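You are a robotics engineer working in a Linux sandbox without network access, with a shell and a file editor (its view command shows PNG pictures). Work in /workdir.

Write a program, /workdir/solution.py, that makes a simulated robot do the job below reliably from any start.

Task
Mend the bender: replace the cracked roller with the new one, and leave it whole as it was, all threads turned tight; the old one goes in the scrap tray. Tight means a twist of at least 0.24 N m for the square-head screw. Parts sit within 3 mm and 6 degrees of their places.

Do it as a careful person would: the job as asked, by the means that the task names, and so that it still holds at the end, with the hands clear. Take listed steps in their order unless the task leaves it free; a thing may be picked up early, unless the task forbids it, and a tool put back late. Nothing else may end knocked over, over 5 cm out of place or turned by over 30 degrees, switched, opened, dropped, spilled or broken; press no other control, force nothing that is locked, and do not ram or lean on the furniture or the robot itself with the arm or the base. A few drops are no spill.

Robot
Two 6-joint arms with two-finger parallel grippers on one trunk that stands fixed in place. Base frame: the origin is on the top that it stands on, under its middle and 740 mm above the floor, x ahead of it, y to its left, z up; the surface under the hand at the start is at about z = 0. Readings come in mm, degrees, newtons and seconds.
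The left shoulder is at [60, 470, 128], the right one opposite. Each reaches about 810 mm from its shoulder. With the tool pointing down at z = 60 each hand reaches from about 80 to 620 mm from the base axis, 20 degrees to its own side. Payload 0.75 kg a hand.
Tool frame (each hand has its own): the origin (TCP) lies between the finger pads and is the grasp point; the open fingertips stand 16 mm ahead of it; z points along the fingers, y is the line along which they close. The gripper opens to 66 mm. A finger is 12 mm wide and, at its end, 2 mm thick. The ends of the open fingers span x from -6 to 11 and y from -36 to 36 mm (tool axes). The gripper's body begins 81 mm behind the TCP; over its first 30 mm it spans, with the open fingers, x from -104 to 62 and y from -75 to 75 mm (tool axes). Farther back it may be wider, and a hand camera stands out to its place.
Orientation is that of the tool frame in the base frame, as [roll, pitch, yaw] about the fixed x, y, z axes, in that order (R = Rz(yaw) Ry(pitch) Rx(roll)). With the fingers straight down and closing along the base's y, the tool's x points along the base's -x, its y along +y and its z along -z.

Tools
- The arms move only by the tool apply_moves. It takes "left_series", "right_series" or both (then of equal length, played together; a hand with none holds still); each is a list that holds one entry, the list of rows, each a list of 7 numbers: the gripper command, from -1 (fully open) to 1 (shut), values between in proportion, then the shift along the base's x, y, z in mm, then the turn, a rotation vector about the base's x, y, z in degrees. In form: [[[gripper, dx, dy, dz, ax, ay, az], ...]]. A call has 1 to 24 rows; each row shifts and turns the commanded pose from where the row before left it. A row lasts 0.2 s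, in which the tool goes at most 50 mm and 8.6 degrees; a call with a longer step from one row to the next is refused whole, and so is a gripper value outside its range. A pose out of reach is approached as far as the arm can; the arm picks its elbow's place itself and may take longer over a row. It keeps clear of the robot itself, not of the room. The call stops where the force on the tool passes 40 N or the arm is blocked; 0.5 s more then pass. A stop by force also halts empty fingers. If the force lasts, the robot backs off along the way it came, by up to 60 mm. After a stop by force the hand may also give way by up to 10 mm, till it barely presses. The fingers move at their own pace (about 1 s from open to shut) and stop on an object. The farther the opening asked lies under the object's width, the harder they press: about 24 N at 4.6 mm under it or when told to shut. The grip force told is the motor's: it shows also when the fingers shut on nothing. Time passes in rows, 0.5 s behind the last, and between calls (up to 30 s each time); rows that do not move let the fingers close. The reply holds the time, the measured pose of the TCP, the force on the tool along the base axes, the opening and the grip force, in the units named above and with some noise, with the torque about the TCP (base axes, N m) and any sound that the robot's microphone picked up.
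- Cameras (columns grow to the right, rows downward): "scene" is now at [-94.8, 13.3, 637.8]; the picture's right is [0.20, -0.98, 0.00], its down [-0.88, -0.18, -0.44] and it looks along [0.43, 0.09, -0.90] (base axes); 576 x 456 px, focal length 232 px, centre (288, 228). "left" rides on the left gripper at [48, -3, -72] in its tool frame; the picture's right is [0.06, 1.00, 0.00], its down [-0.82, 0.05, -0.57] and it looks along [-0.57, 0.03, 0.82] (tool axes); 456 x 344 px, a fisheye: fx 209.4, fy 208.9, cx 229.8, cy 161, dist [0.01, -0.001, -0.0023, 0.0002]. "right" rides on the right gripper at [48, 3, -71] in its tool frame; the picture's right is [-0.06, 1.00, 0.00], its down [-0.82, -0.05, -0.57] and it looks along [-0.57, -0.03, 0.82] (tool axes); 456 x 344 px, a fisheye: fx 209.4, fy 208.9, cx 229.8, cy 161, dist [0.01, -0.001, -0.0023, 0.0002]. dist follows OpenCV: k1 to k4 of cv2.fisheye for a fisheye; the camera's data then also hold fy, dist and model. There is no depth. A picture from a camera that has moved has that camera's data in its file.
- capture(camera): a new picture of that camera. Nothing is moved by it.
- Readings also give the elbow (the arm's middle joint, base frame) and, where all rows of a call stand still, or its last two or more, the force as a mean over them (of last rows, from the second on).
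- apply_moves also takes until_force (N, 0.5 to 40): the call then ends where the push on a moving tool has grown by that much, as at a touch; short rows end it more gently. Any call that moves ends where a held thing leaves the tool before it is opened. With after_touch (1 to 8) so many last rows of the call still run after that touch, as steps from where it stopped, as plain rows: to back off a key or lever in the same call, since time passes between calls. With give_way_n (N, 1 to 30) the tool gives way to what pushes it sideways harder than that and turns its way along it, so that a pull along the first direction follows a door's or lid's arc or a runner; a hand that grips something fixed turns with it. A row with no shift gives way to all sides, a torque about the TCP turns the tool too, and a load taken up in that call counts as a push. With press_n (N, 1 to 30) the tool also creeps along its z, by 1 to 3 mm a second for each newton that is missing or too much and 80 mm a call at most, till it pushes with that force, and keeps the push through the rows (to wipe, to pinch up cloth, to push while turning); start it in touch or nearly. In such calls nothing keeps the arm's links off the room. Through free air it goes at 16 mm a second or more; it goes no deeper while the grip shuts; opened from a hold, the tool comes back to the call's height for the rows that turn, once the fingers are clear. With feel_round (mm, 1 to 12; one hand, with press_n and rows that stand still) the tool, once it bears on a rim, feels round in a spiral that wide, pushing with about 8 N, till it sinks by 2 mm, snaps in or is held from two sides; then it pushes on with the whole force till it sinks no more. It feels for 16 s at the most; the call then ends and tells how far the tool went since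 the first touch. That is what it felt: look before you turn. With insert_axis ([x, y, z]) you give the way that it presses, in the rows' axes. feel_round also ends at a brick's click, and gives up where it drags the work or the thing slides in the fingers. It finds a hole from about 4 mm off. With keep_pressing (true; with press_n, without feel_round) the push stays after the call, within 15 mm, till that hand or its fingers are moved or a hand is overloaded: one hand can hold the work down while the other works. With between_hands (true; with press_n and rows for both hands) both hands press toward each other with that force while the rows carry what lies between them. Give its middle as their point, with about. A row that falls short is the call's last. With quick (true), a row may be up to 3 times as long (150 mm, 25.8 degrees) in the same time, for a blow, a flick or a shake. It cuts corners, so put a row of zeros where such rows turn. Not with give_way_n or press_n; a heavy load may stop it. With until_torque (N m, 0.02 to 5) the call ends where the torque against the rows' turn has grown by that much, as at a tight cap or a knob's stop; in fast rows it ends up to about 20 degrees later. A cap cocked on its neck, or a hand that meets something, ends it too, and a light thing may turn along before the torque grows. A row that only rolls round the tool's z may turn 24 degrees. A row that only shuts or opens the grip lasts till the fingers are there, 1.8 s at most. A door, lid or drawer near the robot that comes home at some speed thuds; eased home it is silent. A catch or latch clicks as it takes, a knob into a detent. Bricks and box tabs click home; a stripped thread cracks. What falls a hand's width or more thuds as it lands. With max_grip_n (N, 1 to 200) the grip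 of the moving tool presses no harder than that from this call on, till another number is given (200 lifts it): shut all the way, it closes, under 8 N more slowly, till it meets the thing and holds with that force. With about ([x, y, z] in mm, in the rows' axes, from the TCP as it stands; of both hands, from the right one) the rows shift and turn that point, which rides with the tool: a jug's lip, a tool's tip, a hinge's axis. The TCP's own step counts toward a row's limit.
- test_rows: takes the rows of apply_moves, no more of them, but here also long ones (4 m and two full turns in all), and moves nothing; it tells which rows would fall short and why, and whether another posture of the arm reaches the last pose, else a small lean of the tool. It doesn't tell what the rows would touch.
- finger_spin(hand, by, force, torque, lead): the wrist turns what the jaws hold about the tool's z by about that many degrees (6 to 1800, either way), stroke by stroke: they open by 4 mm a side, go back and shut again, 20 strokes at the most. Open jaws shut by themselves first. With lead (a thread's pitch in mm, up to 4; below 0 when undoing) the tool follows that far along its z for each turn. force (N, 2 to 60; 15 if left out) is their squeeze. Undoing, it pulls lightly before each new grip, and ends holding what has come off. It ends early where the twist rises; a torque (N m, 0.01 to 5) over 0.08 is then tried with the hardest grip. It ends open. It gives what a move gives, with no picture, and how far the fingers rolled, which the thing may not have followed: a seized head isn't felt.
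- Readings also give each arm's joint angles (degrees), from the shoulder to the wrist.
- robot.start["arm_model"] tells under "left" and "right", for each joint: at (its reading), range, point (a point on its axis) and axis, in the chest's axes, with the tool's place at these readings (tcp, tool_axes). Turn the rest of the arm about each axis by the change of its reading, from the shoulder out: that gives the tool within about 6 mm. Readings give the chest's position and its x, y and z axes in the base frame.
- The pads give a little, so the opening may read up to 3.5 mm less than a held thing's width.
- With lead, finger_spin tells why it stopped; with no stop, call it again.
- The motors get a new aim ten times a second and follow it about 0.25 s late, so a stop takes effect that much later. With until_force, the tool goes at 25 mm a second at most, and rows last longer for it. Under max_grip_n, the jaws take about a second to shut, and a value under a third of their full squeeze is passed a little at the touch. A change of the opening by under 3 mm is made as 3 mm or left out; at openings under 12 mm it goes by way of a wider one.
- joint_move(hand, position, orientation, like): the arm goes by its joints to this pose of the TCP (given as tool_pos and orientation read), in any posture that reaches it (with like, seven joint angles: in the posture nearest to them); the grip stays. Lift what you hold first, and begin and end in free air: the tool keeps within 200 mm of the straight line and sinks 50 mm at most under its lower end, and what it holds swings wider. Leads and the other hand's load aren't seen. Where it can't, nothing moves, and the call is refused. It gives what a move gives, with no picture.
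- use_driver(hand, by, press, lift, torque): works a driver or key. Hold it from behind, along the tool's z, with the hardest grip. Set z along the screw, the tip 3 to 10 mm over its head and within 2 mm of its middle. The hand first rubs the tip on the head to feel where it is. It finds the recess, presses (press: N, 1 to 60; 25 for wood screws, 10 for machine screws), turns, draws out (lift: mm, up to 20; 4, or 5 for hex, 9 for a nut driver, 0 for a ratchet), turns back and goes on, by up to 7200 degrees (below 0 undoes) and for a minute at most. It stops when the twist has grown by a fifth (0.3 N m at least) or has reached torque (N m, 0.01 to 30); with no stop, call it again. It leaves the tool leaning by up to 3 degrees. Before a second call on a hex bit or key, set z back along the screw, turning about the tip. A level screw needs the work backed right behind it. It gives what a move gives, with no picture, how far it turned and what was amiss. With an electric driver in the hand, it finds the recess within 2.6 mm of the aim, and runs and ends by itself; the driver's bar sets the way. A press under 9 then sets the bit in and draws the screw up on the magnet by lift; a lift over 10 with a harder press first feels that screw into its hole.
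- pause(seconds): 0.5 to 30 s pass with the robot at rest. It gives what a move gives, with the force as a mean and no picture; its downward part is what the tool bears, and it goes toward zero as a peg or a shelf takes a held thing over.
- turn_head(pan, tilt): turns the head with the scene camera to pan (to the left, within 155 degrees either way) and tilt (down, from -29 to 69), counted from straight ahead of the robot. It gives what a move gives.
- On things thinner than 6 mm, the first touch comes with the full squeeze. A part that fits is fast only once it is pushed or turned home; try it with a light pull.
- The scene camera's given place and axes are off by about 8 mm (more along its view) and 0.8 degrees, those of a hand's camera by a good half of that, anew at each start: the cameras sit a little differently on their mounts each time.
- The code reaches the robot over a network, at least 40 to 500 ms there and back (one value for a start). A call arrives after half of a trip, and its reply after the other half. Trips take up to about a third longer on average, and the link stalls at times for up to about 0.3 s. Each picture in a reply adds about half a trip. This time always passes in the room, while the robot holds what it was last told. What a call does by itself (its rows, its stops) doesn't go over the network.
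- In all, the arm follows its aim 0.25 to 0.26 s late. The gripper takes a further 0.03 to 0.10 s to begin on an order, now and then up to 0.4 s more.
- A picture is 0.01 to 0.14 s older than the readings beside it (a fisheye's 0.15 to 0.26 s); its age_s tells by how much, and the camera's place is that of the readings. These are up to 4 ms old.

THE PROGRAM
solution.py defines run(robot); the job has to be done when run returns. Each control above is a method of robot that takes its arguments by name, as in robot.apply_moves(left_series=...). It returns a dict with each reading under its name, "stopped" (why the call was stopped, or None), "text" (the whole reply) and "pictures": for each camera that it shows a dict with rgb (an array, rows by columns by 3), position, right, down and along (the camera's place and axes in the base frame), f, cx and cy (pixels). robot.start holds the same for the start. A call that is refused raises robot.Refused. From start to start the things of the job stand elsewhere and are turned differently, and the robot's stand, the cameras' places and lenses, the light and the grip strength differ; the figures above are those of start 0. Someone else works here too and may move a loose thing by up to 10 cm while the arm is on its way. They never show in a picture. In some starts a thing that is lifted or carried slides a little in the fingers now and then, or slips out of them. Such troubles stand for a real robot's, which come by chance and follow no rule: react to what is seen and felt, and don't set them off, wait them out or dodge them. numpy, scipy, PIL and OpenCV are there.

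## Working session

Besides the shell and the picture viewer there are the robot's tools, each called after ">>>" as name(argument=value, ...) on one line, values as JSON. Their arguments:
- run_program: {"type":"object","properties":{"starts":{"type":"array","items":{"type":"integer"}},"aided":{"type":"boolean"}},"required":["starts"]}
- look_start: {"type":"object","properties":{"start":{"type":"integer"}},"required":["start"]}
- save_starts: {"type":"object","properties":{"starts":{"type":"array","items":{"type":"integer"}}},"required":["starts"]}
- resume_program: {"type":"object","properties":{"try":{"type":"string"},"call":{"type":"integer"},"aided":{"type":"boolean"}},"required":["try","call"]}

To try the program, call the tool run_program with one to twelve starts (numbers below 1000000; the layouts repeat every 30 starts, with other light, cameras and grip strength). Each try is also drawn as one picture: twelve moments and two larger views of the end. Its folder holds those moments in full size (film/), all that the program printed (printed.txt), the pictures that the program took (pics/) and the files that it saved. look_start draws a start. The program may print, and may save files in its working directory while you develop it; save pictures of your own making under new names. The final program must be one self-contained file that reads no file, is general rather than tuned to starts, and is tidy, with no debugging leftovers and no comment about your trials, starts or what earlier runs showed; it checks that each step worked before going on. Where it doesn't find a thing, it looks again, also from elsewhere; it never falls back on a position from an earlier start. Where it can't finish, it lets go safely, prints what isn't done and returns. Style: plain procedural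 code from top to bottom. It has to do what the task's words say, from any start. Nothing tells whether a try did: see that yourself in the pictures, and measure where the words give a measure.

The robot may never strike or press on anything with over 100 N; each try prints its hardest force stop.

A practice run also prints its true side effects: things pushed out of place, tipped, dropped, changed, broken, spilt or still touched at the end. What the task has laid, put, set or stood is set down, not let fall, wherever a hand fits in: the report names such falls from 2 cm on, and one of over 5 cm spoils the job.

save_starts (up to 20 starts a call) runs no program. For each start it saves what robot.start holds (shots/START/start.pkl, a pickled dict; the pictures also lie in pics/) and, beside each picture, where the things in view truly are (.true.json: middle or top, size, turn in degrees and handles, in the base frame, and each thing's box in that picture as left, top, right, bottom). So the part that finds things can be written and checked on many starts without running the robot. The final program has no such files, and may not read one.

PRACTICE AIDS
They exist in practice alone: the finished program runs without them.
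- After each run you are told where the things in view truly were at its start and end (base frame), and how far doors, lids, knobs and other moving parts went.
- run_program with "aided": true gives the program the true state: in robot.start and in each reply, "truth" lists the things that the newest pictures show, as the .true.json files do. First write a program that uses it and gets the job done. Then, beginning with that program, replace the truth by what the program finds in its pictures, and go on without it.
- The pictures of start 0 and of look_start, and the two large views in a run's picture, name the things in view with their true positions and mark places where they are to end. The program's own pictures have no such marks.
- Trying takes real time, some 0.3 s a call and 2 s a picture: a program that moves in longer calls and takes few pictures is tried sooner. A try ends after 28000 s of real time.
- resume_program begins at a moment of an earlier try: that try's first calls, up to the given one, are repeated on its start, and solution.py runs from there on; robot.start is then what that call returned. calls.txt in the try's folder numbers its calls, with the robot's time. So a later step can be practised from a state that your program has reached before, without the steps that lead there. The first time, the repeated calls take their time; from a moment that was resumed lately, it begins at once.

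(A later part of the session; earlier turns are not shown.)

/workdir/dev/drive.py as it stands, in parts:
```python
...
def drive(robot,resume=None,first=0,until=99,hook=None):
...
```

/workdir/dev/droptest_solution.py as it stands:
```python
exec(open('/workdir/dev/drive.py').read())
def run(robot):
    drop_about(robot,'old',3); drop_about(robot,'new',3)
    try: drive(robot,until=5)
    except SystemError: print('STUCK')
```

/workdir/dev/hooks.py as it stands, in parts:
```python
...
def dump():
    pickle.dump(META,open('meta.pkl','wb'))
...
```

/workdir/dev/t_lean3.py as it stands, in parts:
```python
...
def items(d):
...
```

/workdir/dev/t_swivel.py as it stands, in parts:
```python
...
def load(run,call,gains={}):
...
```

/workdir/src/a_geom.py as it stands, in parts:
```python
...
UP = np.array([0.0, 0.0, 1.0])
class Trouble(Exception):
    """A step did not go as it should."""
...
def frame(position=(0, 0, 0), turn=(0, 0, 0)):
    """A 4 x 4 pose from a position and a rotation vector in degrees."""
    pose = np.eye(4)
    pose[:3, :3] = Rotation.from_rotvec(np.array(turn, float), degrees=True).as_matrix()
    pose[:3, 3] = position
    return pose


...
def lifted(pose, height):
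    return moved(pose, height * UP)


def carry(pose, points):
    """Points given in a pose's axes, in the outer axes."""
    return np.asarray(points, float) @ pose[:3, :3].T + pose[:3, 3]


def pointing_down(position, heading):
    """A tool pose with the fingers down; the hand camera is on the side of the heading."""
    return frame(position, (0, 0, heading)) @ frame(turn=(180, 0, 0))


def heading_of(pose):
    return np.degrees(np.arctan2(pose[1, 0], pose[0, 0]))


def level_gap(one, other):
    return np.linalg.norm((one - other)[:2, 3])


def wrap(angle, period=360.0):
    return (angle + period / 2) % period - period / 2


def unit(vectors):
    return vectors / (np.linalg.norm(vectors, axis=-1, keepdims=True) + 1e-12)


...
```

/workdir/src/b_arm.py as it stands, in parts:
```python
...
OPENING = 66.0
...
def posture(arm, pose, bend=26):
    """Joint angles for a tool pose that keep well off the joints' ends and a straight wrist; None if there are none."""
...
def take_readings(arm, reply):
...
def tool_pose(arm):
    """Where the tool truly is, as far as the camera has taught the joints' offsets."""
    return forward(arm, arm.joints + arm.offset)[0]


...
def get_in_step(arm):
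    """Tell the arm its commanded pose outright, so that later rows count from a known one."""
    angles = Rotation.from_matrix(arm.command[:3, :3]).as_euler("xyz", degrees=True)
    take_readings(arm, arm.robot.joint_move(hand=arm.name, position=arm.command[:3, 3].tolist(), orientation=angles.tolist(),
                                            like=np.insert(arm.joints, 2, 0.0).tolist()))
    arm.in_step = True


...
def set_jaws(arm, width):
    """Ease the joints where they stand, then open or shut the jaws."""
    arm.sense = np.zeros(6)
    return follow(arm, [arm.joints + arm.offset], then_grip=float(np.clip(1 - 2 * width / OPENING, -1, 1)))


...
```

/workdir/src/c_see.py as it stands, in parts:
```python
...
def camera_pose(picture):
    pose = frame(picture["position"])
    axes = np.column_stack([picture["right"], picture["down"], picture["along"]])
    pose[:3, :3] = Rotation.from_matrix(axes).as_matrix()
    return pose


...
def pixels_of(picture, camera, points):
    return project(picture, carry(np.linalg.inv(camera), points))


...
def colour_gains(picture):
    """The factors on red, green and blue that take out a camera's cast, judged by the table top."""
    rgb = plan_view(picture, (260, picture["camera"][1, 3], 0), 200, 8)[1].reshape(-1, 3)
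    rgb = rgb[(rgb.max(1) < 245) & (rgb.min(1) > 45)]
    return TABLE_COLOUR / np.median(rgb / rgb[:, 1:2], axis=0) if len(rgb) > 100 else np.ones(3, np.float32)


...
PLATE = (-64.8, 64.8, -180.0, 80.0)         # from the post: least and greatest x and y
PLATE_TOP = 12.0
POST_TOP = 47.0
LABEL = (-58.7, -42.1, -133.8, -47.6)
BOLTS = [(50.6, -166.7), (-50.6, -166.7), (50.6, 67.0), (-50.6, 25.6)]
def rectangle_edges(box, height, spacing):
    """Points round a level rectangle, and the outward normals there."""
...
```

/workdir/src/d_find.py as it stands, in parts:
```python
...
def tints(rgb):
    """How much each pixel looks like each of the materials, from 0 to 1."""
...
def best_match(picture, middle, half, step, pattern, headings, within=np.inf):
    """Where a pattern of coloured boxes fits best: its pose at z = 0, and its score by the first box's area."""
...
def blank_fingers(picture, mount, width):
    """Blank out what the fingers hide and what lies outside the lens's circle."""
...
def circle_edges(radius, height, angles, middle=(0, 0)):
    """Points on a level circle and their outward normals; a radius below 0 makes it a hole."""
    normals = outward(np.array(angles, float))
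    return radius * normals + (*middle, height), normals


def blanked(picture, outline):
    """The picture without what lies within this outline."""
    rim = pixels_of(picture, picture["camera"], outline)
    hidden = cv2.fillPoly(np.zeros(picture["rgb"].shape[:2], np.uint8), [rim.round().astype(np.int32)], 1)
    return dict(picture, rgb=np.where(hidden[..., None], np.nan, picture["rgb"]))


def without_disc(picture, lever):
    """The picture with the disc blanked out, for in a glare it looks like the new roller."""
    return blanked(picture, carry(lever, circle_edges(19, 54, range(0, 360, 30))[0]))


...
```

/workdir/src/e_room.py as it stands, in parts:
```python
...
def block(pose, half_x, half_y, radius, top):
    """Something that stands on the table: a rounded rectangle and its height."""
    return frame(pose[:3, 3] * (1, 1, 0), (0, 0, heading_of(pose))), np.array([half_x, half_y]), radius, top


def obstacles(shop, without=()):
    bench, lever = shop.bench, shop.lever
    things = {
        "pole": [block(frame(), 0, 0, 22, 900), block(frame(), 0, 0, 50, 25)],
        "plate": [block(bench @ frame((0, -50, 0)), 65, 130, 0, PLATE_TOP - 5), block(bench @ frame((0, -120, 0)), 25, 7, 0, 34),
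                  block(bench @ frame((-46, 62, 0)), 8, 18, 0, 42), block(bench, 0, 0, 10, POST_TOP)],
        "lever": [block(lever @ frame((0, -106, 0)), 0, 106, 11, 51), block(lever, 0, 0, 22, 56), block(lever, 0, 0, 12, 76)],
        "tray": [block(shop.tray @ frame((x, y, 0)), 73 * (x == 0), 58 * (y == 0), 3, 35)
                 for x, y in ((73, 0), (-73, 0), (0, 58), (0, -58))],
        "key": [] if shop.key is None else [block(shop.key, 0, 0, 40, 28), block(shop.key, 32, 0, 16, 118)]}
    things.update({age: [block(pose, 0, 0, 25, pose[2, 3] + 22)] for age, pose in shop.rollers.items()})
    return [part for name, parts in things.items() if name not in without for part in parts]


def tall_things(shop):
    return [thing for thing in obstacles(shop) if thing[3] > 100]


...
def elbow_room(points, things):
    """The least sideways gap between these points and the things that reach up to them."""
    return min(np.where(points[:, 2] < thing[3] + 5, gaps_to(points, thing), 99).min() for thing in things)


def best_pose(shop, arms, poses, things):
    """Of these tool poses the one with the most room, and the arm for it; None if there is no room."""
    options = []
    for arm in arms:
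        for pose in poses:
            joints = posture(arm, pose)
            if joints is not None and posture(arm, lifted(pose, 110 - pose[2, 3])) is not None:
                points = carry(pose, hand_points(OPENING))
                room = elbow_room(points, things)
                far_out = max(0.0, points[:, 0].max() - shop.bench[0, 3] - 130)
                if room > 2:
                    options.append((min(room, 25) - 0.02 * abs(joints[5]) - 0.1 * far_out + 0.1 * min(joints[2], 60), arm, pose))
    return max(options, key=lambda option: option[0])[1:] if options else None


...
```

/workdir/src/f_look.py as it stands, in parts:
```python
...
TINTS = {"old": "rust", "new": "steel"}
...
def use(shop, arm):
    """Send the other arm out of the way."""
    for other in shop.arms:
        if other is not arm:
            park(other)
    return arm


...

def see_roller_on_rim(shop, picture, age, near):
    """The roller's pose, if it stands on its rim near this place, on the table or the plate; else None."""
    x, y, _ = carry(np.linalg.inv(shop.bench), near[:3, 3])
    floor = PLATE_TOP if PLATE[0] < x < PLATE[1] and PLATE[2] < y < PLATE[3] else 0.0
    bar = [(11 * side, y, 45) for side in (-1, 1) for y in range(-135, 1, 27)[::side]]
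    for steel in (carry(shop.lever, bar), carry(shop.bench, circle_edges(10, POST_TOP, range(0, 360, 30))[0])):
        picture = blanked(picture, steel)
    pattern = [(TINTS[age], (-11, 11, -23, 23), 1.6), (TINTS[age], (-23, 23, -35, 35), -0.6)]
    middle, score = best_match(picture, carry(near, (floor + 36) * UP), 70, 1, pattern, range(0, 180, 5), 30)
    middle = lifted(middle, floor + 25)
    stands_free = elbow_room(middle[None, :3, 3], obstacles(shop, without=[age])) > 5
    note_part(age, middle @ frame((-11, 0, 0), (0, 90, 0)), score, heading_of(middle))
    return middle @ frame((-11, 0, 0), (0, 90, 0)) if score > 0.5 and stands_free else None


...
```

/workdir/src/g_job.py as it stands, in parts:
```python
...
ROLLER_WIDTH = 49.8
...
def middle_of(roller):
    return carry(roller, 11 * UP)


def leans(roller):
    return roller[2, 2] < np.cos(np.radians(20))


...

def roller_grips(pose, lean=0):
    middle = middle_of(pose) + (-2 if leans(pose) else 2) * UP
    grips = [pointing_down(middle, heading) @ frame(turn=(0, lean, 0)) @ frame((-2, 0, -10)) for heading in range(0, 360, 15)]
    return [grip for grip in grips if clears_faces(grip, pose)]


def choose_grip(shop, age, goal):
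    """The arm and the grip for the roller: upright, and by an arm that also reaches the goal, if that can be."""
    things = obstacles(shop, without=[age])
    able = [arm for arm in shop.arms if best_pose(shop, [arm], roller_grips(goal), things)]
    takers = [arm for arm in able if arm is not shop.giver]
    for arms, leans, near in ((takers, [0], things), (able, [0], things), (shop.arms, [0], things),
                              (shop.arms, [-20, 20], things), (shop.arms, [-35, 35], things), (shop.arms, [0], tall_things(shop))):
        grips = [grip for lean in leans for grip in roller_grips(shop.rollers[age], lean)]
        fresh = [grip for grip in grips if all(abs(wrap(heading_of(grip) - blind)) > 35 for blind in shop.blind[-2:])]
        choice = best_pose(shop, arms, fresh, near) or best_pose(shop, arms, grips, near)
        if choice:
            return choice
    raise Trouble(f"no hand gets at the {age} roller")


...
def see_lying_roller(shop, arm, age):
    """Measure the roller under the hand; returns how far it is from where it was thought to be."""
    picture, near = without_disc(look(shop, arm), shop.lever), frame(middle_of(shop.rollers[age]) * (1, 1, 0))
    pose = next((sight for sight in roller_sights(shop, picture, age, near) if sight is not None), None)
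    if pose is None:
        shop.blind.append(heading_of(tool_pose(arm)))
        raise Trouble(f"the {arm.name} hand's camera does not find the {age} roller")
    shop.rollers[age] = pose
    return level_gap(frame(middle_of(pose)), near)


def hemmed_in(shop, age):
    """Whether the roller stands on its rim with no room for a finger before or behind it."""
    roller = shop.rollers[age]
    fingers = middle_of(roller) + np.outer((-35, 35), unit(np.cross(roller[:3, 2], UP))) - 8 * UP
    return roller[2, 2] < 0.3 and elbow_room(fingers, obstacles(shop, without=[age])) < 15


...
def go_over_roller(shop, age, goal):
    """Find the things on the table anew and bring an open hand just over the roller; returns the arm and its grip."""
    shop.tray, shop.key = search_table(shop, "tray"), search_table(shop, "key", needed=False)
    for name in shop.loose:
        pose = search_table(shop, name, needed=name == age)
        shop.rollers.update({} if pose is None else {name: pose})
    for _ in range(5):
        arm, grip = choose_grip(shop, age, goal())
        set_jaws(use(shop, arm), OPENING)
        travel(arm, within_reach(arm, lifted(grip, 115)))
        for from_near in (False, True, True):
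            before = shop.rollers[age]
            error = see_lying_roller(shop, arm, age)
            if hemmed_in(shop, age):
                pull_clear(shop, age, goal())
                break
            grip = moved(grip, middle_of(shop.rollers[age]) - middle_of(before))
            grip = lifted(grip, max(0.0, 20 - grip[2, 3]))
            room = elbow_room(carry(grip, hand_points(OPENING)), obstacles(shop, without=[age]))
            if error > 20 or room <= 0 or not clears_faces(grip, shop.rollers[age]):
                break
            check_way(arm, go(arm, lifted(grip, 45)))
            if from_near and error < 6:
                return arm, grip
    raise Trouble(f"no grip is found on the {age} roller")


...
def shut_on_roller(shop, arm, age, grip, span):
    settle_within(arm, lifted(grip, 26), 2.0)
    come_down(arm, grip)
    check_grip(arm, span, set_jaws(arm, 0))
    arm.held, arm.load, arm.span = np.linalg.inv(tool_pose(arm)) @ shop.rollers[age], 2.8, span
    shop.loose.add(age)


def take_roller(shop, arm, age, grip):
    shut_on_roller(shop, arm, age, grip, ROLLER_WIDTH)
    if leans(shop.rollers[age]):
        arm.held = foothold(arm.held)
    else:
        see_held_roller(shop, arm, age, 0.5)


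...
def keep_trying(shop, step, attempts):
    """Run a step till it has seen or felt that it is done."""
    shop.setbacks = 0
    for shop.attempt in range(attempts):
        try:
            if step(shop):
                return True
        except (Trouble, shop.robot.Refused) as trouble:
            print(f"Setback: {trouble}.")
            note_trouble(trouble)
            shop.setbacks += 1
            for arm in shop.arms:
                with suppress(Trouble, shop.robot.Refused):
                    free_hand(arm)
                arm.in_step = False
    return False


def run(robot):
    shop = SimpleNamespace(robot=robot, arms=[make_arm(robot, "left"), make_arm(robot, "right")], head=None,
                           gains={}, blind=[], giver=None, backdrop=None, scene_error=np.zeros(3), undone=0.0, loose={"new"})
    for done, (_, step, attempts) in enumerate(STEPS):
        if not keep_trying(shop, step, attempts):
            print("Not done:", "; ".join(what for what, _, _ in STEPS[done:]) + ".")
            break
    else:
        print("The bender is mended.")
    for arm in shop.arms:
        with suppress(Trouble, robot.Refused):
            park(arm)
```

```bash
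cd /workdir && cat dev/t_rim.py; cat dev/lib.py; nproc
```

```text
exec(open('/workdir/dev/t_swivel.py').read().split("for run,call,rel")[0])
import glob
D=[]
for d in sorted(glob.glob('/workdir/runs/05[2-9]_*'))+['/workdir/runs/051_start258']:
    if not os.path.exists(d+'/meta.pkl'): continue
    M=pickle.load(open(d+'/meta.pkl','rb')); G={}; n=0
    for m in M:
        def pic(m):
            p=dict(m['pic']); p['rgb']=p['rgb'].astype(np.float32); p['camera']=camera_pose(p); return p
        if m['name'] not in G: G[m['name']]=colour_gains(pic(m))
        if 'see_lying_roller' not in m['stack']: continue
        for age,nm in (('new','new roller'),('old','cracked roller')):
            t=m['truth'].get(nm)
            if t and 80<t['tilt']<100 and level_gap(m['tool'],frame(t['centre']))<40 and n<7:
                g=G[m['name']]; p=pic(m); p['rgb']=np.minimum(p['rgb']*g,255*g.min())
                p['rgb']=blank_fingers(p,np.linalg.inv(m['tool'])@m['camera'],m['width']); p['camera']=m['camera']
                L=M[0]['truth'].get('cracked roller') or [x for x in M if 'cracked roller' in x['truth']][0]['truth']['cracked roller']
                c=np.array(t['centre'])-np.array(L['centre'])*[1,1,0]+m['bench'][:3,3]
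                D.append((os.path.basename(d),m['call'],age,p,c,m['tool'])); n+=1
pickle.dump(D,open('/tmp/rim.pkl','wb')); print(len(D))
import glob as _g
for _f in sorted(_g.glob('/workdir/src/[a-y]_*.py')): exec(compile(open(_f).read(),_f,'exec'))
import pickle, json, time, os, sys
from PIL import Image
np.set_printoptions(linewidth=200,suppress=True,precision=2)
def start_of(i):
    s=pickle.load(open(f'/workdir/shots/{i}/start.pkl','rb'))
    for p in s['pictures'].values(): p['rgb']=p['rgb'].astype(np.float32)
    return s
def truth_of(i): return {t['name']:t for t in json.load(open(f'/workdir/shots/{i}/pics/000_scene.true.json'))['things']}
def loadpic(path):
    p=json.load(open(path.replace('.png','.json'))); p['rgb']=np.array(Image.open(path).convert('RGB')).astype(np.float32); return p
def tilt_of(pose): return np.degrees(np.arccos(min(1.0, abs(pose[2, 2]))))
2
```

```bash
cd /workdir && cat > dev/t_rim2.py <<'E'
exec(open('/workdir/dev/data.py').read())
def note_part(*a): pass
def note(*a): pass
import os
if not os.path.exists('/tmp/rim2.pkl'):
  D=[]
  for d in sorted(glob.glob('/workdir/runs/05[1-9]_*')+glob.glob('/workdir/runs/06[0-9]_*')):
    if not os.path.exists(d+'/meta.pkl'): continue
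    M=pickle.load(open(d+'/meta.pkl','rb')); G={}; seen={}; TR={}; TB=None
    for m in M:
        def pic(m):
            p=dict(m['pic']); p['rgb']=p['rgb'].astype(np.float32); p['camera']=camera_pose(p); return p
        if m['name'] not in G: G[m['name']]=colour_gains(pic(m))
        TR.update(m['truth'])
        if TB is None and 'bending lever' in TR: TB=frame(np.array(TR['bending lever']['centre'])*[1,1,0]+[0,95,0])
        if 'see_lying_roller' not in m['stack'] or 'tool' not in m: continue
        for age,nm in (('new','new roller'),('old','cracked roller')):
            t=m['truth'].get(nm)
            if not t or not 80<t['tilt']<100: continue
            X=m['bench']@np.linalg.inv(TB); c=carry(X,t['centre'])
            key=tuple(np.round(np.array(t['centre'])/8))
            if level_gap(m['tool'],frame(c))<45 and seen.get(key,0)<4:
                seen[key]=seen.get(key,0)+1
                g=G[m['name']]; p=pic(m); p['rgb']=np.minimum(p['rgb']*g,255*g.min())
                p['rgb']=blank_fingers(p,np.linalg.inv(m['tool'])@m['camera'],m['width']); p['camera']=m['camera']
                L=TR['bending lever']; lever=X@frame(np.array(L['centre'])*[1,1,0],(0,0,L['yaw']+90))@frame((0,95.25,0))
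                D.append((os.path.basename(d),m['call'],age,p,c,m['bench'],lever))
  pickle.dump(D,open('/tmp/rim2.pkl','wb'))
D=pickle.load(open('/tmp/rim2.pkl','rb')); print(len(D))
def box(x0,x1,y0,y1,z): return [(x0,y0,z),(x1,y0,z),(x1,y1,z),(x0,y1,z)]
def rim(picture,age,near,bench,lever,mode):
    x,y,_=carry(np.linalg.inv(bench),near[:3,3]); floor=PLATE_TOP if PLATE[0]<x<PLATE[1] and PLATE[2]<y<PLATE[3] else 0.0
    bar=[(11*side,y,45) for side in (-1,1) for y in range(-135,1,27)[::side]]
    masks=[carry(lever,bar),carry(bench,circle_edges(10,POST_TOP,range(0,360,30))[0])]
    if mode&1: masks.append(carry(bench,box(-26,26,-128,-112,34)))
    if mode&2: masks.append(carry(bench,box(*LABEL,12)))
    for s in masks: picture=blanked(picture,s)
    pattern=[(TINTS[age],(-11,11,-23,23),1.6),(TINTS[age],(-23,23,-35,35),-0.6)]
    return best_match(picture,carry(near,(floor+36)*UP),70,1,pattern,range(0,180,5),30)
for run,call,age,p,c,bench,lever in D:
    b=carry(np.linalg.inv(bench),c)
    if age!='new' or abs(b[0])>100 or not -210<b[1]<110: continue
    p=without_disc(p,lever); o=[]
    for mode in range(4):
        m,s=rim(p,age,frame(c*(1,1,0)+(5,-5,0)),bench,lever,mode); o.append(f"{(m[:2,3]-c[:2]).round(0)} {heading_of(m):.0f} {s:.2f}")
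    print(run,call,b.round(0),' | '.join(o))
E
time python3 dev/t_rim2.py
```

```text
215
053_start265 213 [ -96. -113.   24.] [-1.  2.] 120 0.63 | [-1.  2.] 120 0.63 | [3. 4.] 120 0.79 | [3. 4.] 120 0.79
053_start265 218 [ -96. -113.   24.] [-5.  1.] 95 0.39 | [-5.  1.] 95 0.39 | [5. 2.] 125 0.55 | [5. 2.] 125 0.55
053_start265 265 [ -96. -113.   24.] [-1.  2.] 120 0.63 | [-1.  2.] 120 0.63 | [3. 4.] 120 0.78 | [3. 4.] 120 0.78
053_start265 271 [ -96. -113.   24.] [-2.  6.] 115 0.76 | [-2.  6.] 115 0.76 | [-1.  6.] 115 0.78 | [-1.  6.] 115 0.78
054_start269 226 [-27. -31.  37.] [-1.  0.] 145 0.74 | [-1.  0.] 145 0.74 | [-2. -2.] 150 0.79 | [-2. -2.] 150 0.79
054_start269 232 [-27. -31.  37.] [ 1. -1.] 145 0.71 | [ 1. -1.] 145 0.71 | [ 0. -1.] 150 0.83 | [ 0. -1.] 150 0.83
054_start269 236 [-27. -31.  37.] [ 3. -1.] 150 0.71 | [ 3. -1.] 150 0.71 | [ 2. -2.] 150 0.84 | [ 2. -2.] 150 0.84
054_start269 290 [-27. -31.  37.] [-2. -1.] 150 0.74 | [-2. -1.] 150 0.74 | [-2. -2.] 150 0.80 | [-2. -2.] 150 0.80
054_start270 221 [-47. -19.  37.] [ 0. -1.] 40 0.61 | [ 0. -1.] 40 0.61 | [ 0. -1.] 40 0.72 | [ 0. -1.] 40 0.72
054_start270 227 [-47. -19.  37.] [-0.  2.] 35 0.59 | [-0.  2.] 35 0.59 | [-0.  2.] 35 0.60 | [-0.  2.] 35 0.60
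054_start270 232 [-47. -19.  37.] [0. 4.] 40 0.58 | [0. 4.] 40 0.58 | [-0.  1.] 25 0.58 | [-0.  1.] 25 0.58
054_start271 217 [-31. -34.  37.] [ 1. -0.] 25 0.79 | [ 1. -0.] 25 0.79 | [ 0. -1.] 20 0.82 | [ 0. -1.] 20 0.82
054_start271 222 [-31. -34.  37.] [2. 0.] 25 0.74 | [2. 0.] 25 0.74 | [2. 0.] 25 0.74 | [2. 0.] 25 0.74
054_start271 226 [-31. -34.  37.] [1. 0.] 15 0.65 | [1. 0.] 15 0.65 | [1. 0.] 15 0.66 | [1. 0.] 15 0.66
054_start271 231 [-31. -34.  37.] [0. 0.] 25 0.78 | [0. 0.] 25 0.78 | [0. 0.] 25 0.79 | [0. 0.] 25 0.79
065_start300 574 [-38.  20.  37.] [ 1. -2.] 130 0.67 | [ 1. -2.] 130 0.67 | [ 1. -2.] 130 0.67 | [ 1. -2.] 130 0.67
065_start300 578 [-38.  20.  37.] [ 2. -2.] 135 0.62 | [ 2. -2.] 135 0.62 | [ 2. -2.] 135 0.62 | [ 2. -2.] 135 0.62
065_start300 583 [-38.  20.  37.] [ 1. -3.] 130 0.64 | [ 1. -3.] 130 0.64 | [ 1. -3.] 130 0.64 | [ 1. -3.] 130 0.64
065_start300 587 [-38.  20.  37.] [ 3. -4.] 135 0.62 | [ 3. -4.] 135 0.62 | [ 3. -4.] 135 0.62 | [ 3. -4.] 135 0.62
065_start303 414 [  6. -74.  37.] [-0. -2.] 155 0.76 | [-0. -2.] 150 0.77 | [-0. -2.] 155 0.76 | [-0. -2.] 150 0.77
065_start303 461 [  6. -74.  37.] [ 2. -1.] 150 0.74 | [ 1. -2.] 150 0.76 | [ 2. -1.] 150 0.74 | [ 1. -2.] 150 0.76
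065_start303 509 [  6. -74.  37.] [ 1. -2.] 150 0.75 | [ 1. -2.] 150 0.76 | [ 1. -2.] 150 0.75 | [ 1. -2.] 150 0.76
065_start303 557 [  6. -74.  37.] [ 1. -2.] 150 0.79 | [ 1. -2.] 150 0.79 | [ 1. -2.] 150 0.79 | [ 1. -2.] 150 0.79
065_start303 988 [-36.  12.  37.] [ 2. -4.] 60 0.70 | [ 2. -4.] 60 0.70 | [ 2. -4.] 60 0.70 | [ 2. -4.] 60 0.70
065_start303 993 [-36.  12.  37.] [-2.  1.] 60 0.75 | [-2.  1.] 60 0.75 | [-2.  1.] 60 0.75 | [-2.  1.] 60 0.75
065_start303 998 [-36.  12.  37.] [ 2. -4.] 60 0.72 | [ 2. -4.] 60 0.72 | [ 2. -4.] 60 0.72 | [ 2. -4.] 60 0.72
065_start303 1002 [-36.  12.  37.] [ 2. -3.] 60 0.73 | [ 2. -3.] 60 0.73 | [ 2. -3.] 60 0.73 | [ 2. -3.] 60 0.73
065_start307 406 [26. -4. 37.] [2. 1.] 15 0.77 | [2. 1.] 15 0.77 | [2. 1.] 15 0.77 | [2. 1.] 15 0.77
065_start307 411 [26. -4. 37.] [2. 1.] 15 0.77 | [2. 1.] 15 0.77 | [2. 1.] 15 0.77 | [2. 1.] 15 0.77
065_start307 415 [26. -4. 37.] [2. 1.] 15 0.75 | [2. 1.] 15 0.75 | [2. 1.] 15 0.75 | [2. 1.] 15 0.75
065_start307 419 [26. -4. 37.] [4. 1.] 15 0.68 | [4. 1.] 15 0.68 | [4. 1.] 15 0.68 | [4. 1.] 15 0.68
066_start302 477 [ 0. 35. 36.] [2. 2.] 10 0.85 | [2. 2.] 10 0.85 | [2. 2.] 10 0.85 | [2. 2.] 10 0.85
066_start302 483 [ 0. 35. 36.] [1. 2.] 10 0.83 | [1. 2.] 10 0.83 | [1. 2.] 10 0.83 | [1. 2.] 10 0.83
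066_start302 662 [ 7. 75. 36.] [ 1. -2.] 155 0.65 | [ 1. -2.] 155 0.65 | [ 1. -2.] 155 0.65 | [ 1. -2.] 155 0.65
066_start302 667 [ 7. 75. 36.] [ 1. -4.] 150 0.63 | [ 1. -4.] 150 0.63 | [ 1. -4.] 150 0.63 | [ 1. -4.] 150 0.63
066_start302 671 [ 7. 75. 36.] [ 1. -5.] 155 0.63 | [ 1. -5.] 155 0.63 | [ 1. -5.] 155 0.63 | [ 1. -5.] 155 0.63
066_start302 674 [ 7. 75. 36.] [ 2. -3.] 150 0.60 | [ 2. -3.] 150 0.60 | [ 2. -3.] 150 0.60 | [ 2. -3.] 150 0.60
066_start303 559 [-42.  11.  37.] [-1.  3.] 15 0.74 | [-1.  3.] 15 0.74 | [-1.  3.] 15 0.74 | [-1.  3.] 15 0.74
066_start303 565 [-42.  11.  37.] [-1.  2.] 15 0.75 | [-1.  2.] 15 0.75 | [-1.  2.] 15 0.75 | [-1.  2.] 15 0.75
066_start305 626 [-12.  35.  36.] [1. 2.] 170 0.80 | [1. 2.] 170 0.80 | [1. 2.] 170 0.80 | [1. 2.] 170 0.80
066_start305 631 [-12.  35.  36.] [0. 3.] 170 0.79 | [0. 3.] 170 0.79 | [0. 3.] 170 0.79 | [0. 3.] 170 0.79
066_start308 347 [-17. -90.  37.] [  8. -11.] 165 0.61 | [ 4. -2.] 55 0.47 | [1. 1.] 85 0.66 | [ 1. -0.] 80 0.68
066_start308 353 [-17. -90.  37.] [  9. -11.] 165 0.57 | [ 9. -2.] 15 0.52 | [2. 3.] 80 0.64 | [ 3. -2.] 60 0.66
066_start308 407 [-18. -90.  36.] [  8. -11.] 165 0.61 | [ 5. -2.] 50 0.48 | [2. 1.] 85 0.66 | [ 2. -0.] 80 0.67
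066_start308 413 [-18. -90.  36.] [  9. -11.] 170 0.58 | [ 9. -2.] 15 0.50 | [3. 1.] 80 0.61 | [ 4. -3.] 55 0.64
066_start308 466 [-18. -91.  37.] [  8. -10.] 165 0.63 | [ 4. -2.] 55 0.50 | [2. 1.] 85 0.64 | [ 2. -2.] 65 0.67
066_start308 472 [-18. -91.  37.] [  9. -10.] 170 0.59 | [ 9. -0.] 10 0.51 | [  8. -11.] 165 0.62 | [ 3. -1.] 50 0.64
066_start308 585 [-18. -91.  36.] [  8. -10.] 165 0.61 | [ 4. -2.] 50 0.49 | [2. 1.] 85 0.65 | [ 2. -1.] 75 0.67
066_start308 591 [-18. -91.  36.] [  9. -10.] 170 0.60 | [10. -1.] 15 0.52 | [  9. -12.] 160 0.63 | [ 4. -2.] 55 0.66
real	0m20.034s
user	0m7.638s
sys	0m3.048s
```

```bash
cd /workdir && python3 - <<'E'
import re
def sub(f,a,b):
    s=open(f).read(); assert s.count(a)==1,(f,a,s.count(a)); open(f,'w').write(s.replace(a,b))
sub('src/b_arm.py','''    take_readings(arm, arm.robot.joint_move(hand=arm.name, position=arm.command[:3, 3].tolist(), orientation=angles.tolist(),
                                            like=np.insert(arm.joints, 2, 0.0).tolist()))
    arm.in_step = True
''','''    with suppress(arm.robot.Refused):           # as it is close by the robot's body
        take_readings(arm, arm.robot.joint_move(hand=arm.name, position=arm.command[:3, 3].tolist(),
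                                                orientation=angles.tolist(), like=np.insert(arm.joints, 2, 0.0).tolist()))
        arm.in_step = True
''')
sub('src/e_room.py','''            joints = posture(arm, pose)
            if joints is not None and posture(arm, lifted(pose, 110 - pose[2, 3])) is not None:
''','''            joints = posture(arm, pose) if clears_pole(arm, pose) else None
            if joints is not None and posture(arm, lifted(pose, 110 - pose[2, 3])) is not None:
''')
sub('src/e_room.py','''def best_pose(shop''','''def clears_pole(arm, pose):
    """Whether the arm passes the robot's own pole on its way from the shoulder to this pose."""
    return np.linalg.norm(np.linspace(arm.points[1], pose[:3, 3], 20)[:, :2], axis=1).min() > 65


def best_pose(shop''')
sub('src/e_room.py','''block(bench @ frame((0, -120, 0)), 25, 7, 0, 34),''','''block(bench @ frame((0, -120, 0)), 25, 7, 0, REST_TOP),''')
sub('src/c_see.py','''LABEL = (''','''REST = (-26.0, 26.0, -128.0, -112.0)
REST_TOP = 34.0
LABEL = (''')
sub('src/d_find.py','''    rim = pixels_of(picture, picture["camera"], outline)
    hidden = cv2.fillPoly(np.zeros(picture["rgb"].shape[:2], np.uint8), [rim.round().astype(np.int32)], 1)
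''','''    rim = cv2.convexHull(pixels_of(picture, picture["camera"], outline).round().astype(np.int32))
    hidden = cv2.fillPoly(np.zeros(picture["rgb"].shape[:2], np.uint8), [rim], 1)
''')
sub('src/f_look.py','''    bar = [(11 * side, y, 45) for side in (-1, 1) for y in range(-135, 1, 27)[::side]]
    for steel in (carry(shop.lever, bar), carry(shop.bench, circle_edges(10, POST_TOP, range(0, 360, 30))[0])):
        picture = blanked(picture, steel)
''','''    for pose, box, height in ((shop.lever, (-11, 11, -135, 0), 45), (shop.bench, (-10, 10, -10, 10), POST_TOP),
                              (shop.bench, REST, REST_TOP), (shop.bench, LABEL, PLATE_TOP)):        # these look like steel too
        picture = blanked(picture, carry(pose, rectangle_edges(box, height, 2.0)[0]))
''')
sub('src/g_job.py','''    for arms, leans, near in ((takers, [0], things), (able, [0], things), (shop.arms, [0], things),
                              (shop.arms, [-20, 20], things), (shop.arms, [-35, 35], things), (shop.arms, [0], tall_things(shop))):
        grips = [grip for lean in leans for grip in roller_grips(shop.rollers[age], lean)]
        fresh = [grip for grip in grips if all(abs(wrap(heading_of(grip) - blind)) > 35 for blind in shop.blind[-2:])]
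''','''    for arms, slants, near in ((takers, [0], things), (able, [0], things), (shop.arms, [0], things),
                               (shop.arms, [-20, 20], things), (shop.arms, [-35, 35], things), (shop.arms, [0], tall_things(shop))):
        grips = [grip for slant in slants for grip in roller_grips(shop.rollers[age], slant)]
        fresh = [grip for grip in grips if all(abs(wrap(heading_of(grip) - other)) > 35 for other in shop.shunned[-2:])]
''')
sub('src/g_job.py','''        shop.blind.append(heading_of(tool_pose(arm)))
''','')
sub('src/g_job.py','''    """Whether the roller stands on its rim with no room for a finger before or behind it."""
    roller = shop.rollers[age]
    fingers = middle_of(roller) + np.outer((-35, 35), unit(np.cross(roller[:3, 2], UP))) - 8 * UP
    return roller[2, 2] < 0.3 and elbow_room(fingers, obstacles(shop, without=[age])) < 15
''','''    """Whether the roller stands on its rim with no room for the fingers before and behind it."""
    roller, things = shop.rollers[age], obstacles(shop, without=[age])
    if roller[2, 2] > 0.3:
        return False
    fingers = middle_of(roller) + np.outer((-35, 35), unit(np.cross(roller[:3, 2], UP))) - 8 * UP
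    grips = [grip for slant in (0, -20, 20, -35, 35) for grip in roller_grips(roller, slant)]
    return elbow_room(fingers, things) < 15 or not best_pose(shop, shop.arms, grips, things)
''')
sub('src/g_job.py','''        arm, grip = choose_grip(shop, age, goal())
        set_jaws(use(shop, arm), OPENING)
''','''        arm, grip = choose_grip(shop, age, goal())
        shop.shunned.append(heading_of(grip))       # taken back unless this grip ends in a setback
        set_jaws(use(shop, arm), OPENING)
''')
sub('src/g_job.py','''                return arm, grip
    raise Trouble(f"no grip''','''                return arm, grip
        shop.shunned.pop()
    raise Trouble(f"no grip''')
sub('src/g_job.py','''    shut_on_roller(shop, arm, age, grip, ROLLER_WIDTH)
    if leans''','''    shut_on_roller(shop, arm, age, grip, ROLLER_WIDTH)
    shop.shunned.pop()
    if leans''')
sub('src/g_job.py','blind=[]','shunned=[]')
sub('src/g_job.py','''def roller_grips(pose, lean=0):
    middle = middle_of(pose) + (-2 if leans(pose) else 2) * UP
    grips = [pointing_down(middle, heading) @ frame(turn=(0, lean, 0))''','''def roller_grips(pose, slant=0):
    middle = middle_of(pose) + (-2 if leans(pose) else 2) * UP
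    grips = [pointing_down(middle, heading) @ frame(turn=(0, slant, 0))''')
sub('dev/drive.py','blind=[]','shunned=[]')
E
grep -n "blind" src/*.py
cat >> dev/t_rim2.py <<'E'
print('---- src version')
import itertools
errs=[]
for run,call,age,p,c,bench,lever in D:
    b=carry(np.linalg.inv(bench),c)
    shop=SimpleNamespace(bench=bench,lever=lever,tray=frame((900,900,0)),key=None,rollers={})
    r=see_roller_on_rim(shop,without_disc(p,lever),age,frame(c*(1,1,0)+(5,-5,0)))
    e=None if r is None else np.linalg.norm((middle_of(r)-c)[:2])
    errs.append(e)
    if e is None or e>5.5: print(run,call,age,b.round(0),e)
print(len(errs),sum(e is None for e in errs),np.percentile([e for e in errs if e is not None],[50,90,100]))
E
python3 dev/t_rim2.py | sed -n '/src version/,$p'
```

```text
---- src version
051_start258 141 old [115. 132.  25.] 6.179229107168972
051_start258 180 old [115. 132.  25.] 6.179229107168972
052_start261 213 new [-151.  132.   25.] 5.947039021724498
052_start262 210 new [ 137. -201.   25.] 8.271262641408713
052_start262 215 new [ 137. -201.   25.] 7.889695183691017
052_start262 218 new [ 137. -201.   25.] 9.945515193190396
052_start263 213 new [  -7. -283.   25.] 11.953826208750405
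052_start263 218 new [  -7. -283.   25.] 11.134733115663947
052_start263 222 new [  -7. -283.   25.] 14.175679465451465
052_start265 206 new [-101. -114.   25.] 5.777388833641831
052_start265 256 new [-101. -114.   25.] 5.777388833641831
052_start265 262 new [-101. -114.   25.] 8.365841390887025
052_start266 219 new [-102.   87.   25.] 9.259227828528902
052_start266 231 new [-102.   87.   25.] 7.392212939259998
052_start266 241 new [-102.   87.   25.] 5.852008083208836
053_start261 219 new [-147.  134.   25.] 6.7995304046874745
053_start261 227 new [-147.  134.   25.] 6.7995304046874745
053_start263 209 new [ -35. -351.   25.] 7.4347044777680855
053_start263 214 new [ -35. -351.   25.] 8.840639147602179
053_start263 276 new [ -35. -351.   25.] 7.4347044777680855
053_start263 281 new [ -35. -351.   25.] 8.840639147602179
053_start265 271 new [ -96. -113.   24.] 6.511736973034544
053_start266 225 new [-102.   86.   25.] 9.967460012200913
053_start267 221 new [-136. -168.   24.] 7.757882767323655
053_start268 363 new [ 209. -243.   25.] 5.682215167362224
054_start261 217 new [-147.  133.   25.] 6.594017169994709
054_start261 224 new [-147.  133.   25.] 8.580396148309003
054_start263 222 new [ -41. -366.   24.] 7.889695183691031
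054_start263 226 new [ -41. -366.   24.] 12.120062348168968
055_start269 147 old [-102.   -3.   25.] 7.756656215556397
055_start273 147 old [-140.  112.   24.] 12.551295112995579
055_start273 153 old [-140.  112.   24.] 14.087388671563891
055_start273 156 old [-140.  112.   24.] 10.815138381409836
055_start279 153 old [-167.  206.   25.] 11.714266352204662
055_start279 158 old [-167.  206.   25.] 9.977486941333225
055_start279 162 old [-167.  206.   25.] 9.062492297377258
056_start269 150 old [-108. -186.   25.] 5.60677584664216
056_start273 143 old [-34.  17.  37.] 14.573843843570533
056_start273 148 old [-34.  17.  37.] 14.573843843570533
056_start273 151 old [-34.  17.  37.] 11.930525935736995
056_start273 170 old [-34.  17.  37.] 16.8278192023112
065_start301 242 old [37. 12. 36.] 7.10014019061606
065_start306 143 old [224. 164.  24.] 9.099876417495869
065_start306 147 old [224. 164.  24.] 7.145213285362651
066_start302 278 old [ 139. -172.   25.] 8.447424687360192
066_start302 282 old [ 139. -172.   25.] 8.447424687360192
066_start302 285 old [ 139. -172.   25.] 10.616871841425082
066_start305 242 old [-45. -79.  36.] 13.0
066_start305 280 old [-57. -82.  37.] 17.0
066_start305 285 old [-57. -82.  37.] 15.0
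066_start305 289 old [-57. -82.  37.] 13.601470508735444
066_start305 530 new [140. -33.  24.] 6.830831138144493
066_start305 534 new [140. -33.  24.] 8.057746881504814
066_start307 405 new [-126.    6.   25.] 6.966134971895199
066_start307 607 new [-84. 217.  25.] 7.484568711131278
215 0 [ 3.07  9.08 17.  ]
```

```bash
cd /workdir && cat > dev/t_rim3.py <<'E'
exec(open('/workdir/dev/t_rim2.py').read().split("def box(")[0])
def paint(picture,outline,col):
    rim = cv2.convexHull(pixels_of(picture, picture["camera"], outline).round().astype(np.int32))
    hidden = cv2.fillPoly(np.zeros(picture["rgb"].shape[:2], np.uint8), [rim], 1)
    return dict(picture, rgb=np.where(hidden[..., None], np.array(col,np.float32), picture["rgb"]))
def rim(picture,age,near,bench,lever,mode):
    x,y,_=carry(np.linalg.inv(bench),near[:3,3]); floor=PLATE_TOP if PLATE[0]<x<PLATE[1] and PLATE[2]<y<PLATE[3] else 0.0
    M=[(lever,(-11,11,-135,0),45),(bench,(-10,10,-10,10),POST_TOP),(bench,REST,REST_TOP),(bench,LABEL,PLATE_TOP)]
    half=(100,110,124) if age=='new' else (150,100,70)
    cols={0:[None]*4,1:[np.nan]*2+[None]*2,2:[np.nan]*4,3:[half]*4,4:[np.nan]*2+[half]*2}[mode]
    for (pose,box,h),col in zip(M,cols):
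        if col is not None: picture=paint(picture,carry(pose,rectangle_edges(box,h,2.0)[0]),col)
    pattern=[(TINTS[age],(-11,11,-23,23),1.6),(TINTS[age],(-23,23,-35,35),-0.6)]
    return best_match(picture,carry(near,(floor+36)*UP),70,1,pattern,range(0,180,5),30)
print({k:float(v) for k,v in tints(np.array([100,110,124.])).items()},{k:float(v) for k,v in tints(np.array([150,100,70.])).items()})
E={}
for run,call,age,p,c,bench,lever in D:
    b=carry(np.linalg.inv(bench),c)
    if abs(b[0])>100 or not -210<b[1]<110: continue
    p=without_disc(p,lever); o=[]
    for mode in range(5):
        m,s=rim(p,age,frame(c*(1,1,0)+(5,-5,0)),bench,lever,mode); e=np.linalg.norm(m[:2,3]-c[:2]); E.setdefault((age,mode),[]).append(e); o.append(f"{e:4.1f} {heading_of(m):4.0f} {s:.2f}")
    if max(v[-1] for k,v in E.items() if k[0]==age)>5: print(run,call,age,b.round(0),' | '.join(o))
for k,v in sorted(E.items()): print(k,len(v),np.percentile(v,[50,90,100]))
E
python3 dev/t_rim3.py
```

```text
215
{'red': 0.0, 'yellow': 0.0, 'blue': 0.315729558467865, 'steel': 0.5165035128593445, 'rust': 0.0, 'wood': 0.0} {'red': 0.0, 'yellow': 0.0, 'blue': 0.0, 'steel': 0.0, 'rust': 0.4979563355445862, 'wood': 0.2530654966831207}
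053_start265 213 new [ -96. -113.   24.]  2.2  120 0.63 |  2.2  120 0.63 |  5.3  120 0.79 |  2.3  120 0.69 |  2.3  120 0.69
053_start265 218 new [ -96. -113.   24.]  4.7   95 0.39 |  4.7   95 0.39 |  5.3  125 0.55 |  5.0  130 0.45 |  5.0  130 0.45
053_start265 265 new [ -96. -113.   24.]  2.2  120 0.63 |  2.2  120 0.63 |  5.3  120 0.78 |  2.2  120 0.69 |  2.2  120 0.69
053_start265 271 new [ -96. -113.   24.]  6.4  115 0.76 |  6.4  115 0.76 |  6.5  115 0.78 |  6.4  115 0.77 |  6.4  115 0.77
056_start273 143 old [-34.  17.  37.] 14.6   65 0.89 | 14.6   65 0.89 | 14.6   65 0.89 | 14.6   65 0.89 | 14.6   65 0.89
056_start273 148 old [-34.  17.  37.] 14.6   65 0.88 | 14.6   65 0.88 | 14.6   65 0.88 | 14.6   65 0.87 | 14.6   65 0.88
056_start273 151 old [-34.  17.  37.] 11.9   70 0.84 | 11.9   70 0.84 | 11.9   70 0.84 | 12.3   65 0.83 | 11.9   70 0.84
056_start273 170 old [-34.  17.  37.] 16.8   65 0.91 | 16.8   65 0.91 | 16.8   65 0.91 | 16.8   65 0.90 | 16.8   65 0.91
065_start300 587 new [-38.  20.  37.]  5.2  135 0.62 |  5.2  135 0.62 |  5.2  135 0.62 |  6.1  145 0.62 |  5.2  135 0.62
065_start301 242 old [37. 12. 36.]  7.1   10 0.65 |  7.1   10 0.65 |  7.1   10 0.65 |  7.5   15 0.62 |  7.1   10 0.65
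065_start303 461 new [  6. -74.  37.] 16.1   55 0.40 |  1.8  150 0.74 |  2.0  150 0.76 |  0.9  155 0.52 |  1.8  150 0.71
065_start303 509 new [  6. -74.  37.] 17.8   60 0.42 |  2.0  150 0.75 |  2.0  150 0.76 |  2.0  150 0.52 |  2.0  150 0.72
066_start302 671 new [ 7. 75. 36.]  5.1  155 0.63 |  5.1  155 0.63 |  5.1  155 0.63 |  5.1  155 0.63 |  5.1  155 0.63
066_start305 242 old [-45. -79.  36.]  2.2  105 0.74 |  2.2  105 0.74 | 13.0    0 0.51 |  0.8  100 0.58 |  0.8  100 0.58
066_start305 280 old [-57. -82.  37.]  2.6  110 0.75 |  2.6  110 0.75 | 17.0    0 0.51 |  2.6  110 0.59 |  2.6  110 0.59
066_start305 285 old [-57. -82.  37.]  1.7  105 0.79 |  1.7  105 0.79 | 15.0    0 0.53 |  1.9  110 0.61 |  1.9  110 0.61
066_start305 289 old [-57. -82.  37.]  2.1  110 0.68 |  2.1  110 0.68 | 13.6    0 0.66 |  2.1  110 0.55 |  2.1  110 0.55
066_start308 347 new [-17. -90.  37.] 36.9  150 0.48 | 13.2  165 0.61 |  0.8   80 0.68 |  2.2   90 0.45 |  2.5   85 0.52
066_start308 353 new [-17. -90.  37.] 33.1   80 0.41 | 14.7  165 0.58 |  4.0   55 0.66 |  4.5   90 0.46 |  2.5   85 0.52
066_start308 407 new [-18. -90.  36.] 12.7  170 0.43 | 13.2  165 0.61 |  1.8   80 0.68 |  3.0   95 0.45 |  2.5   85 0.51
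066_start308 413 new [-18. -90.  36.] 33.8   80 0.40 | 14.7  165 0.58 |  4.0   55 0.64 |  3.2   90 0.45 |  2.5   85 0.51
066_start308 466 new [-18. -91.  37.] 10.5  170 0.46 | 12.6  165 0.63 |  3.0   65 0.67 | 10.4  165 0.43 |  2.0   90 0.49
066_start308 472 new [-18. -91.  37.] 33.1   80 0.42 | 14.0  165 0.59 |  3.3   50 0.64 |  5.1   90 0.46 |  4.5   85 0.51
066_start308 585 new [-18. -91.  36.] 36.9  150 0.45 | 12.6  165 0.62 |  2.2   75 0.68 |  2.0   90 0.43 |  2.0   90 0.50
066_start308 591 new [-18. -91.  36.] 14.0  170 0.42 | 14.0  165 0.61 |  4.0   55 0.66 |  4.1   90 0.44 |  3.5   85 0.50
('new', 0) 49 [ 3.06 20.85 36.88]
('new', 1) 49 [ 2.59 13.24 14.65]
('new', 2) 49 [2.59 5.15 6.51]
('new', 3) 49 [ 2.91  5.06 10.37]
('new', 4) 49 [2.49 4.58 6.37]
('old', 0) 70 [ 2.07  4.07 16.83]
('old', 1) 70 [ 2.07  4.07 16.83]
('old', 2) 70 [ 2.18 12.04 17.  ]
('old', 3) 70 [ 2.05  3.93 16.83]
('old', 4) 70 [ 2.07  3.93 16.83]
```

```bash
cd /workdir && python3 - <<'E'
def sub(f,a,b):
    s=open(f).read(); assert s.count(a)==1,(f,a,s.count(a)); open(f,'w').write(s.replace(a,b))
sub('src/d_find.py','''def blanked(picture, outline):
    """The picture without what lies within this outline."""
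''','''def blanked(picture, outline, colour=np.nan):
    """The picture without what lies within this outline."""
''')
sub('src/d_find.py','''rgb=np.where(hidden[..., None], np.nan, picture["rgb"]))
''','''rgb=np.where(hidden[..., None], np.float32(colour), picture["rgb"]))
''')
sub('src/f_look.py','''    for pose, box, height in ((shop.lever, (-11, 11, -135, 0), 45), (shop.bench, (-10, 10, -10, 10), POST_TOP),
                              (shop.bench, REST, REST_TOP), (shop.bench, LABEL, PLATE_TOP)):        # these look like steel too
        picture = blanked(picture, carry(pose, rectangle_edges(box, height, 2.0)[0]))
''','''    picture = without_look_alikes(shop, picture) if age == "new" else picture
''')
sub('src/f_look.py','''def see_roller_on_rim(''','''def without_look_alikes(shop, picture):
    """The picture with the bender's pale parts blanked out. Those that a roller may hide count half as steel."""
    half_steel = (100, 110, 124)
    for pose, box, height, colour in ((shop.lever, (-11, 11, -135, 0), 45, np.nan), (shop.bench, (-10, 10, -10, 10), POST_TOP, np.nan),
                                      (shop.bench, REST, REST_TOP, half_steel), (shop.bench, LABEL, PLATE_TOP, half_steel)):
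        picture = blanked(picture, carry(pose, rectangle_edges(box, height, 2.0)[0]), colour)
    return picture


def see_roller_on_rim(''')
sub('src/f_look.py','if score > 0.5 and stands_free','if score > 0.46 and stands_free')
sub('src/g_job.py','''            shop.setbacks += 1
''','''            shop.setbacks, shop.giver = shop.setbacks + 1, None
''')
E
python3 dev/t_rim2.py | tail -1; python3 dev/build.py; python3 -m pyflakes dev/final.py 2>&1 | head; awk 'length>135{print FILENAME": "FNR": "length}' dev/final.py; cp dev/droptest_solution.py solution.py
```

```text
215 1 [ 2.94  8.54 16.83]
1664 lines; longest 135
python3.13: No module named pyflakes
```

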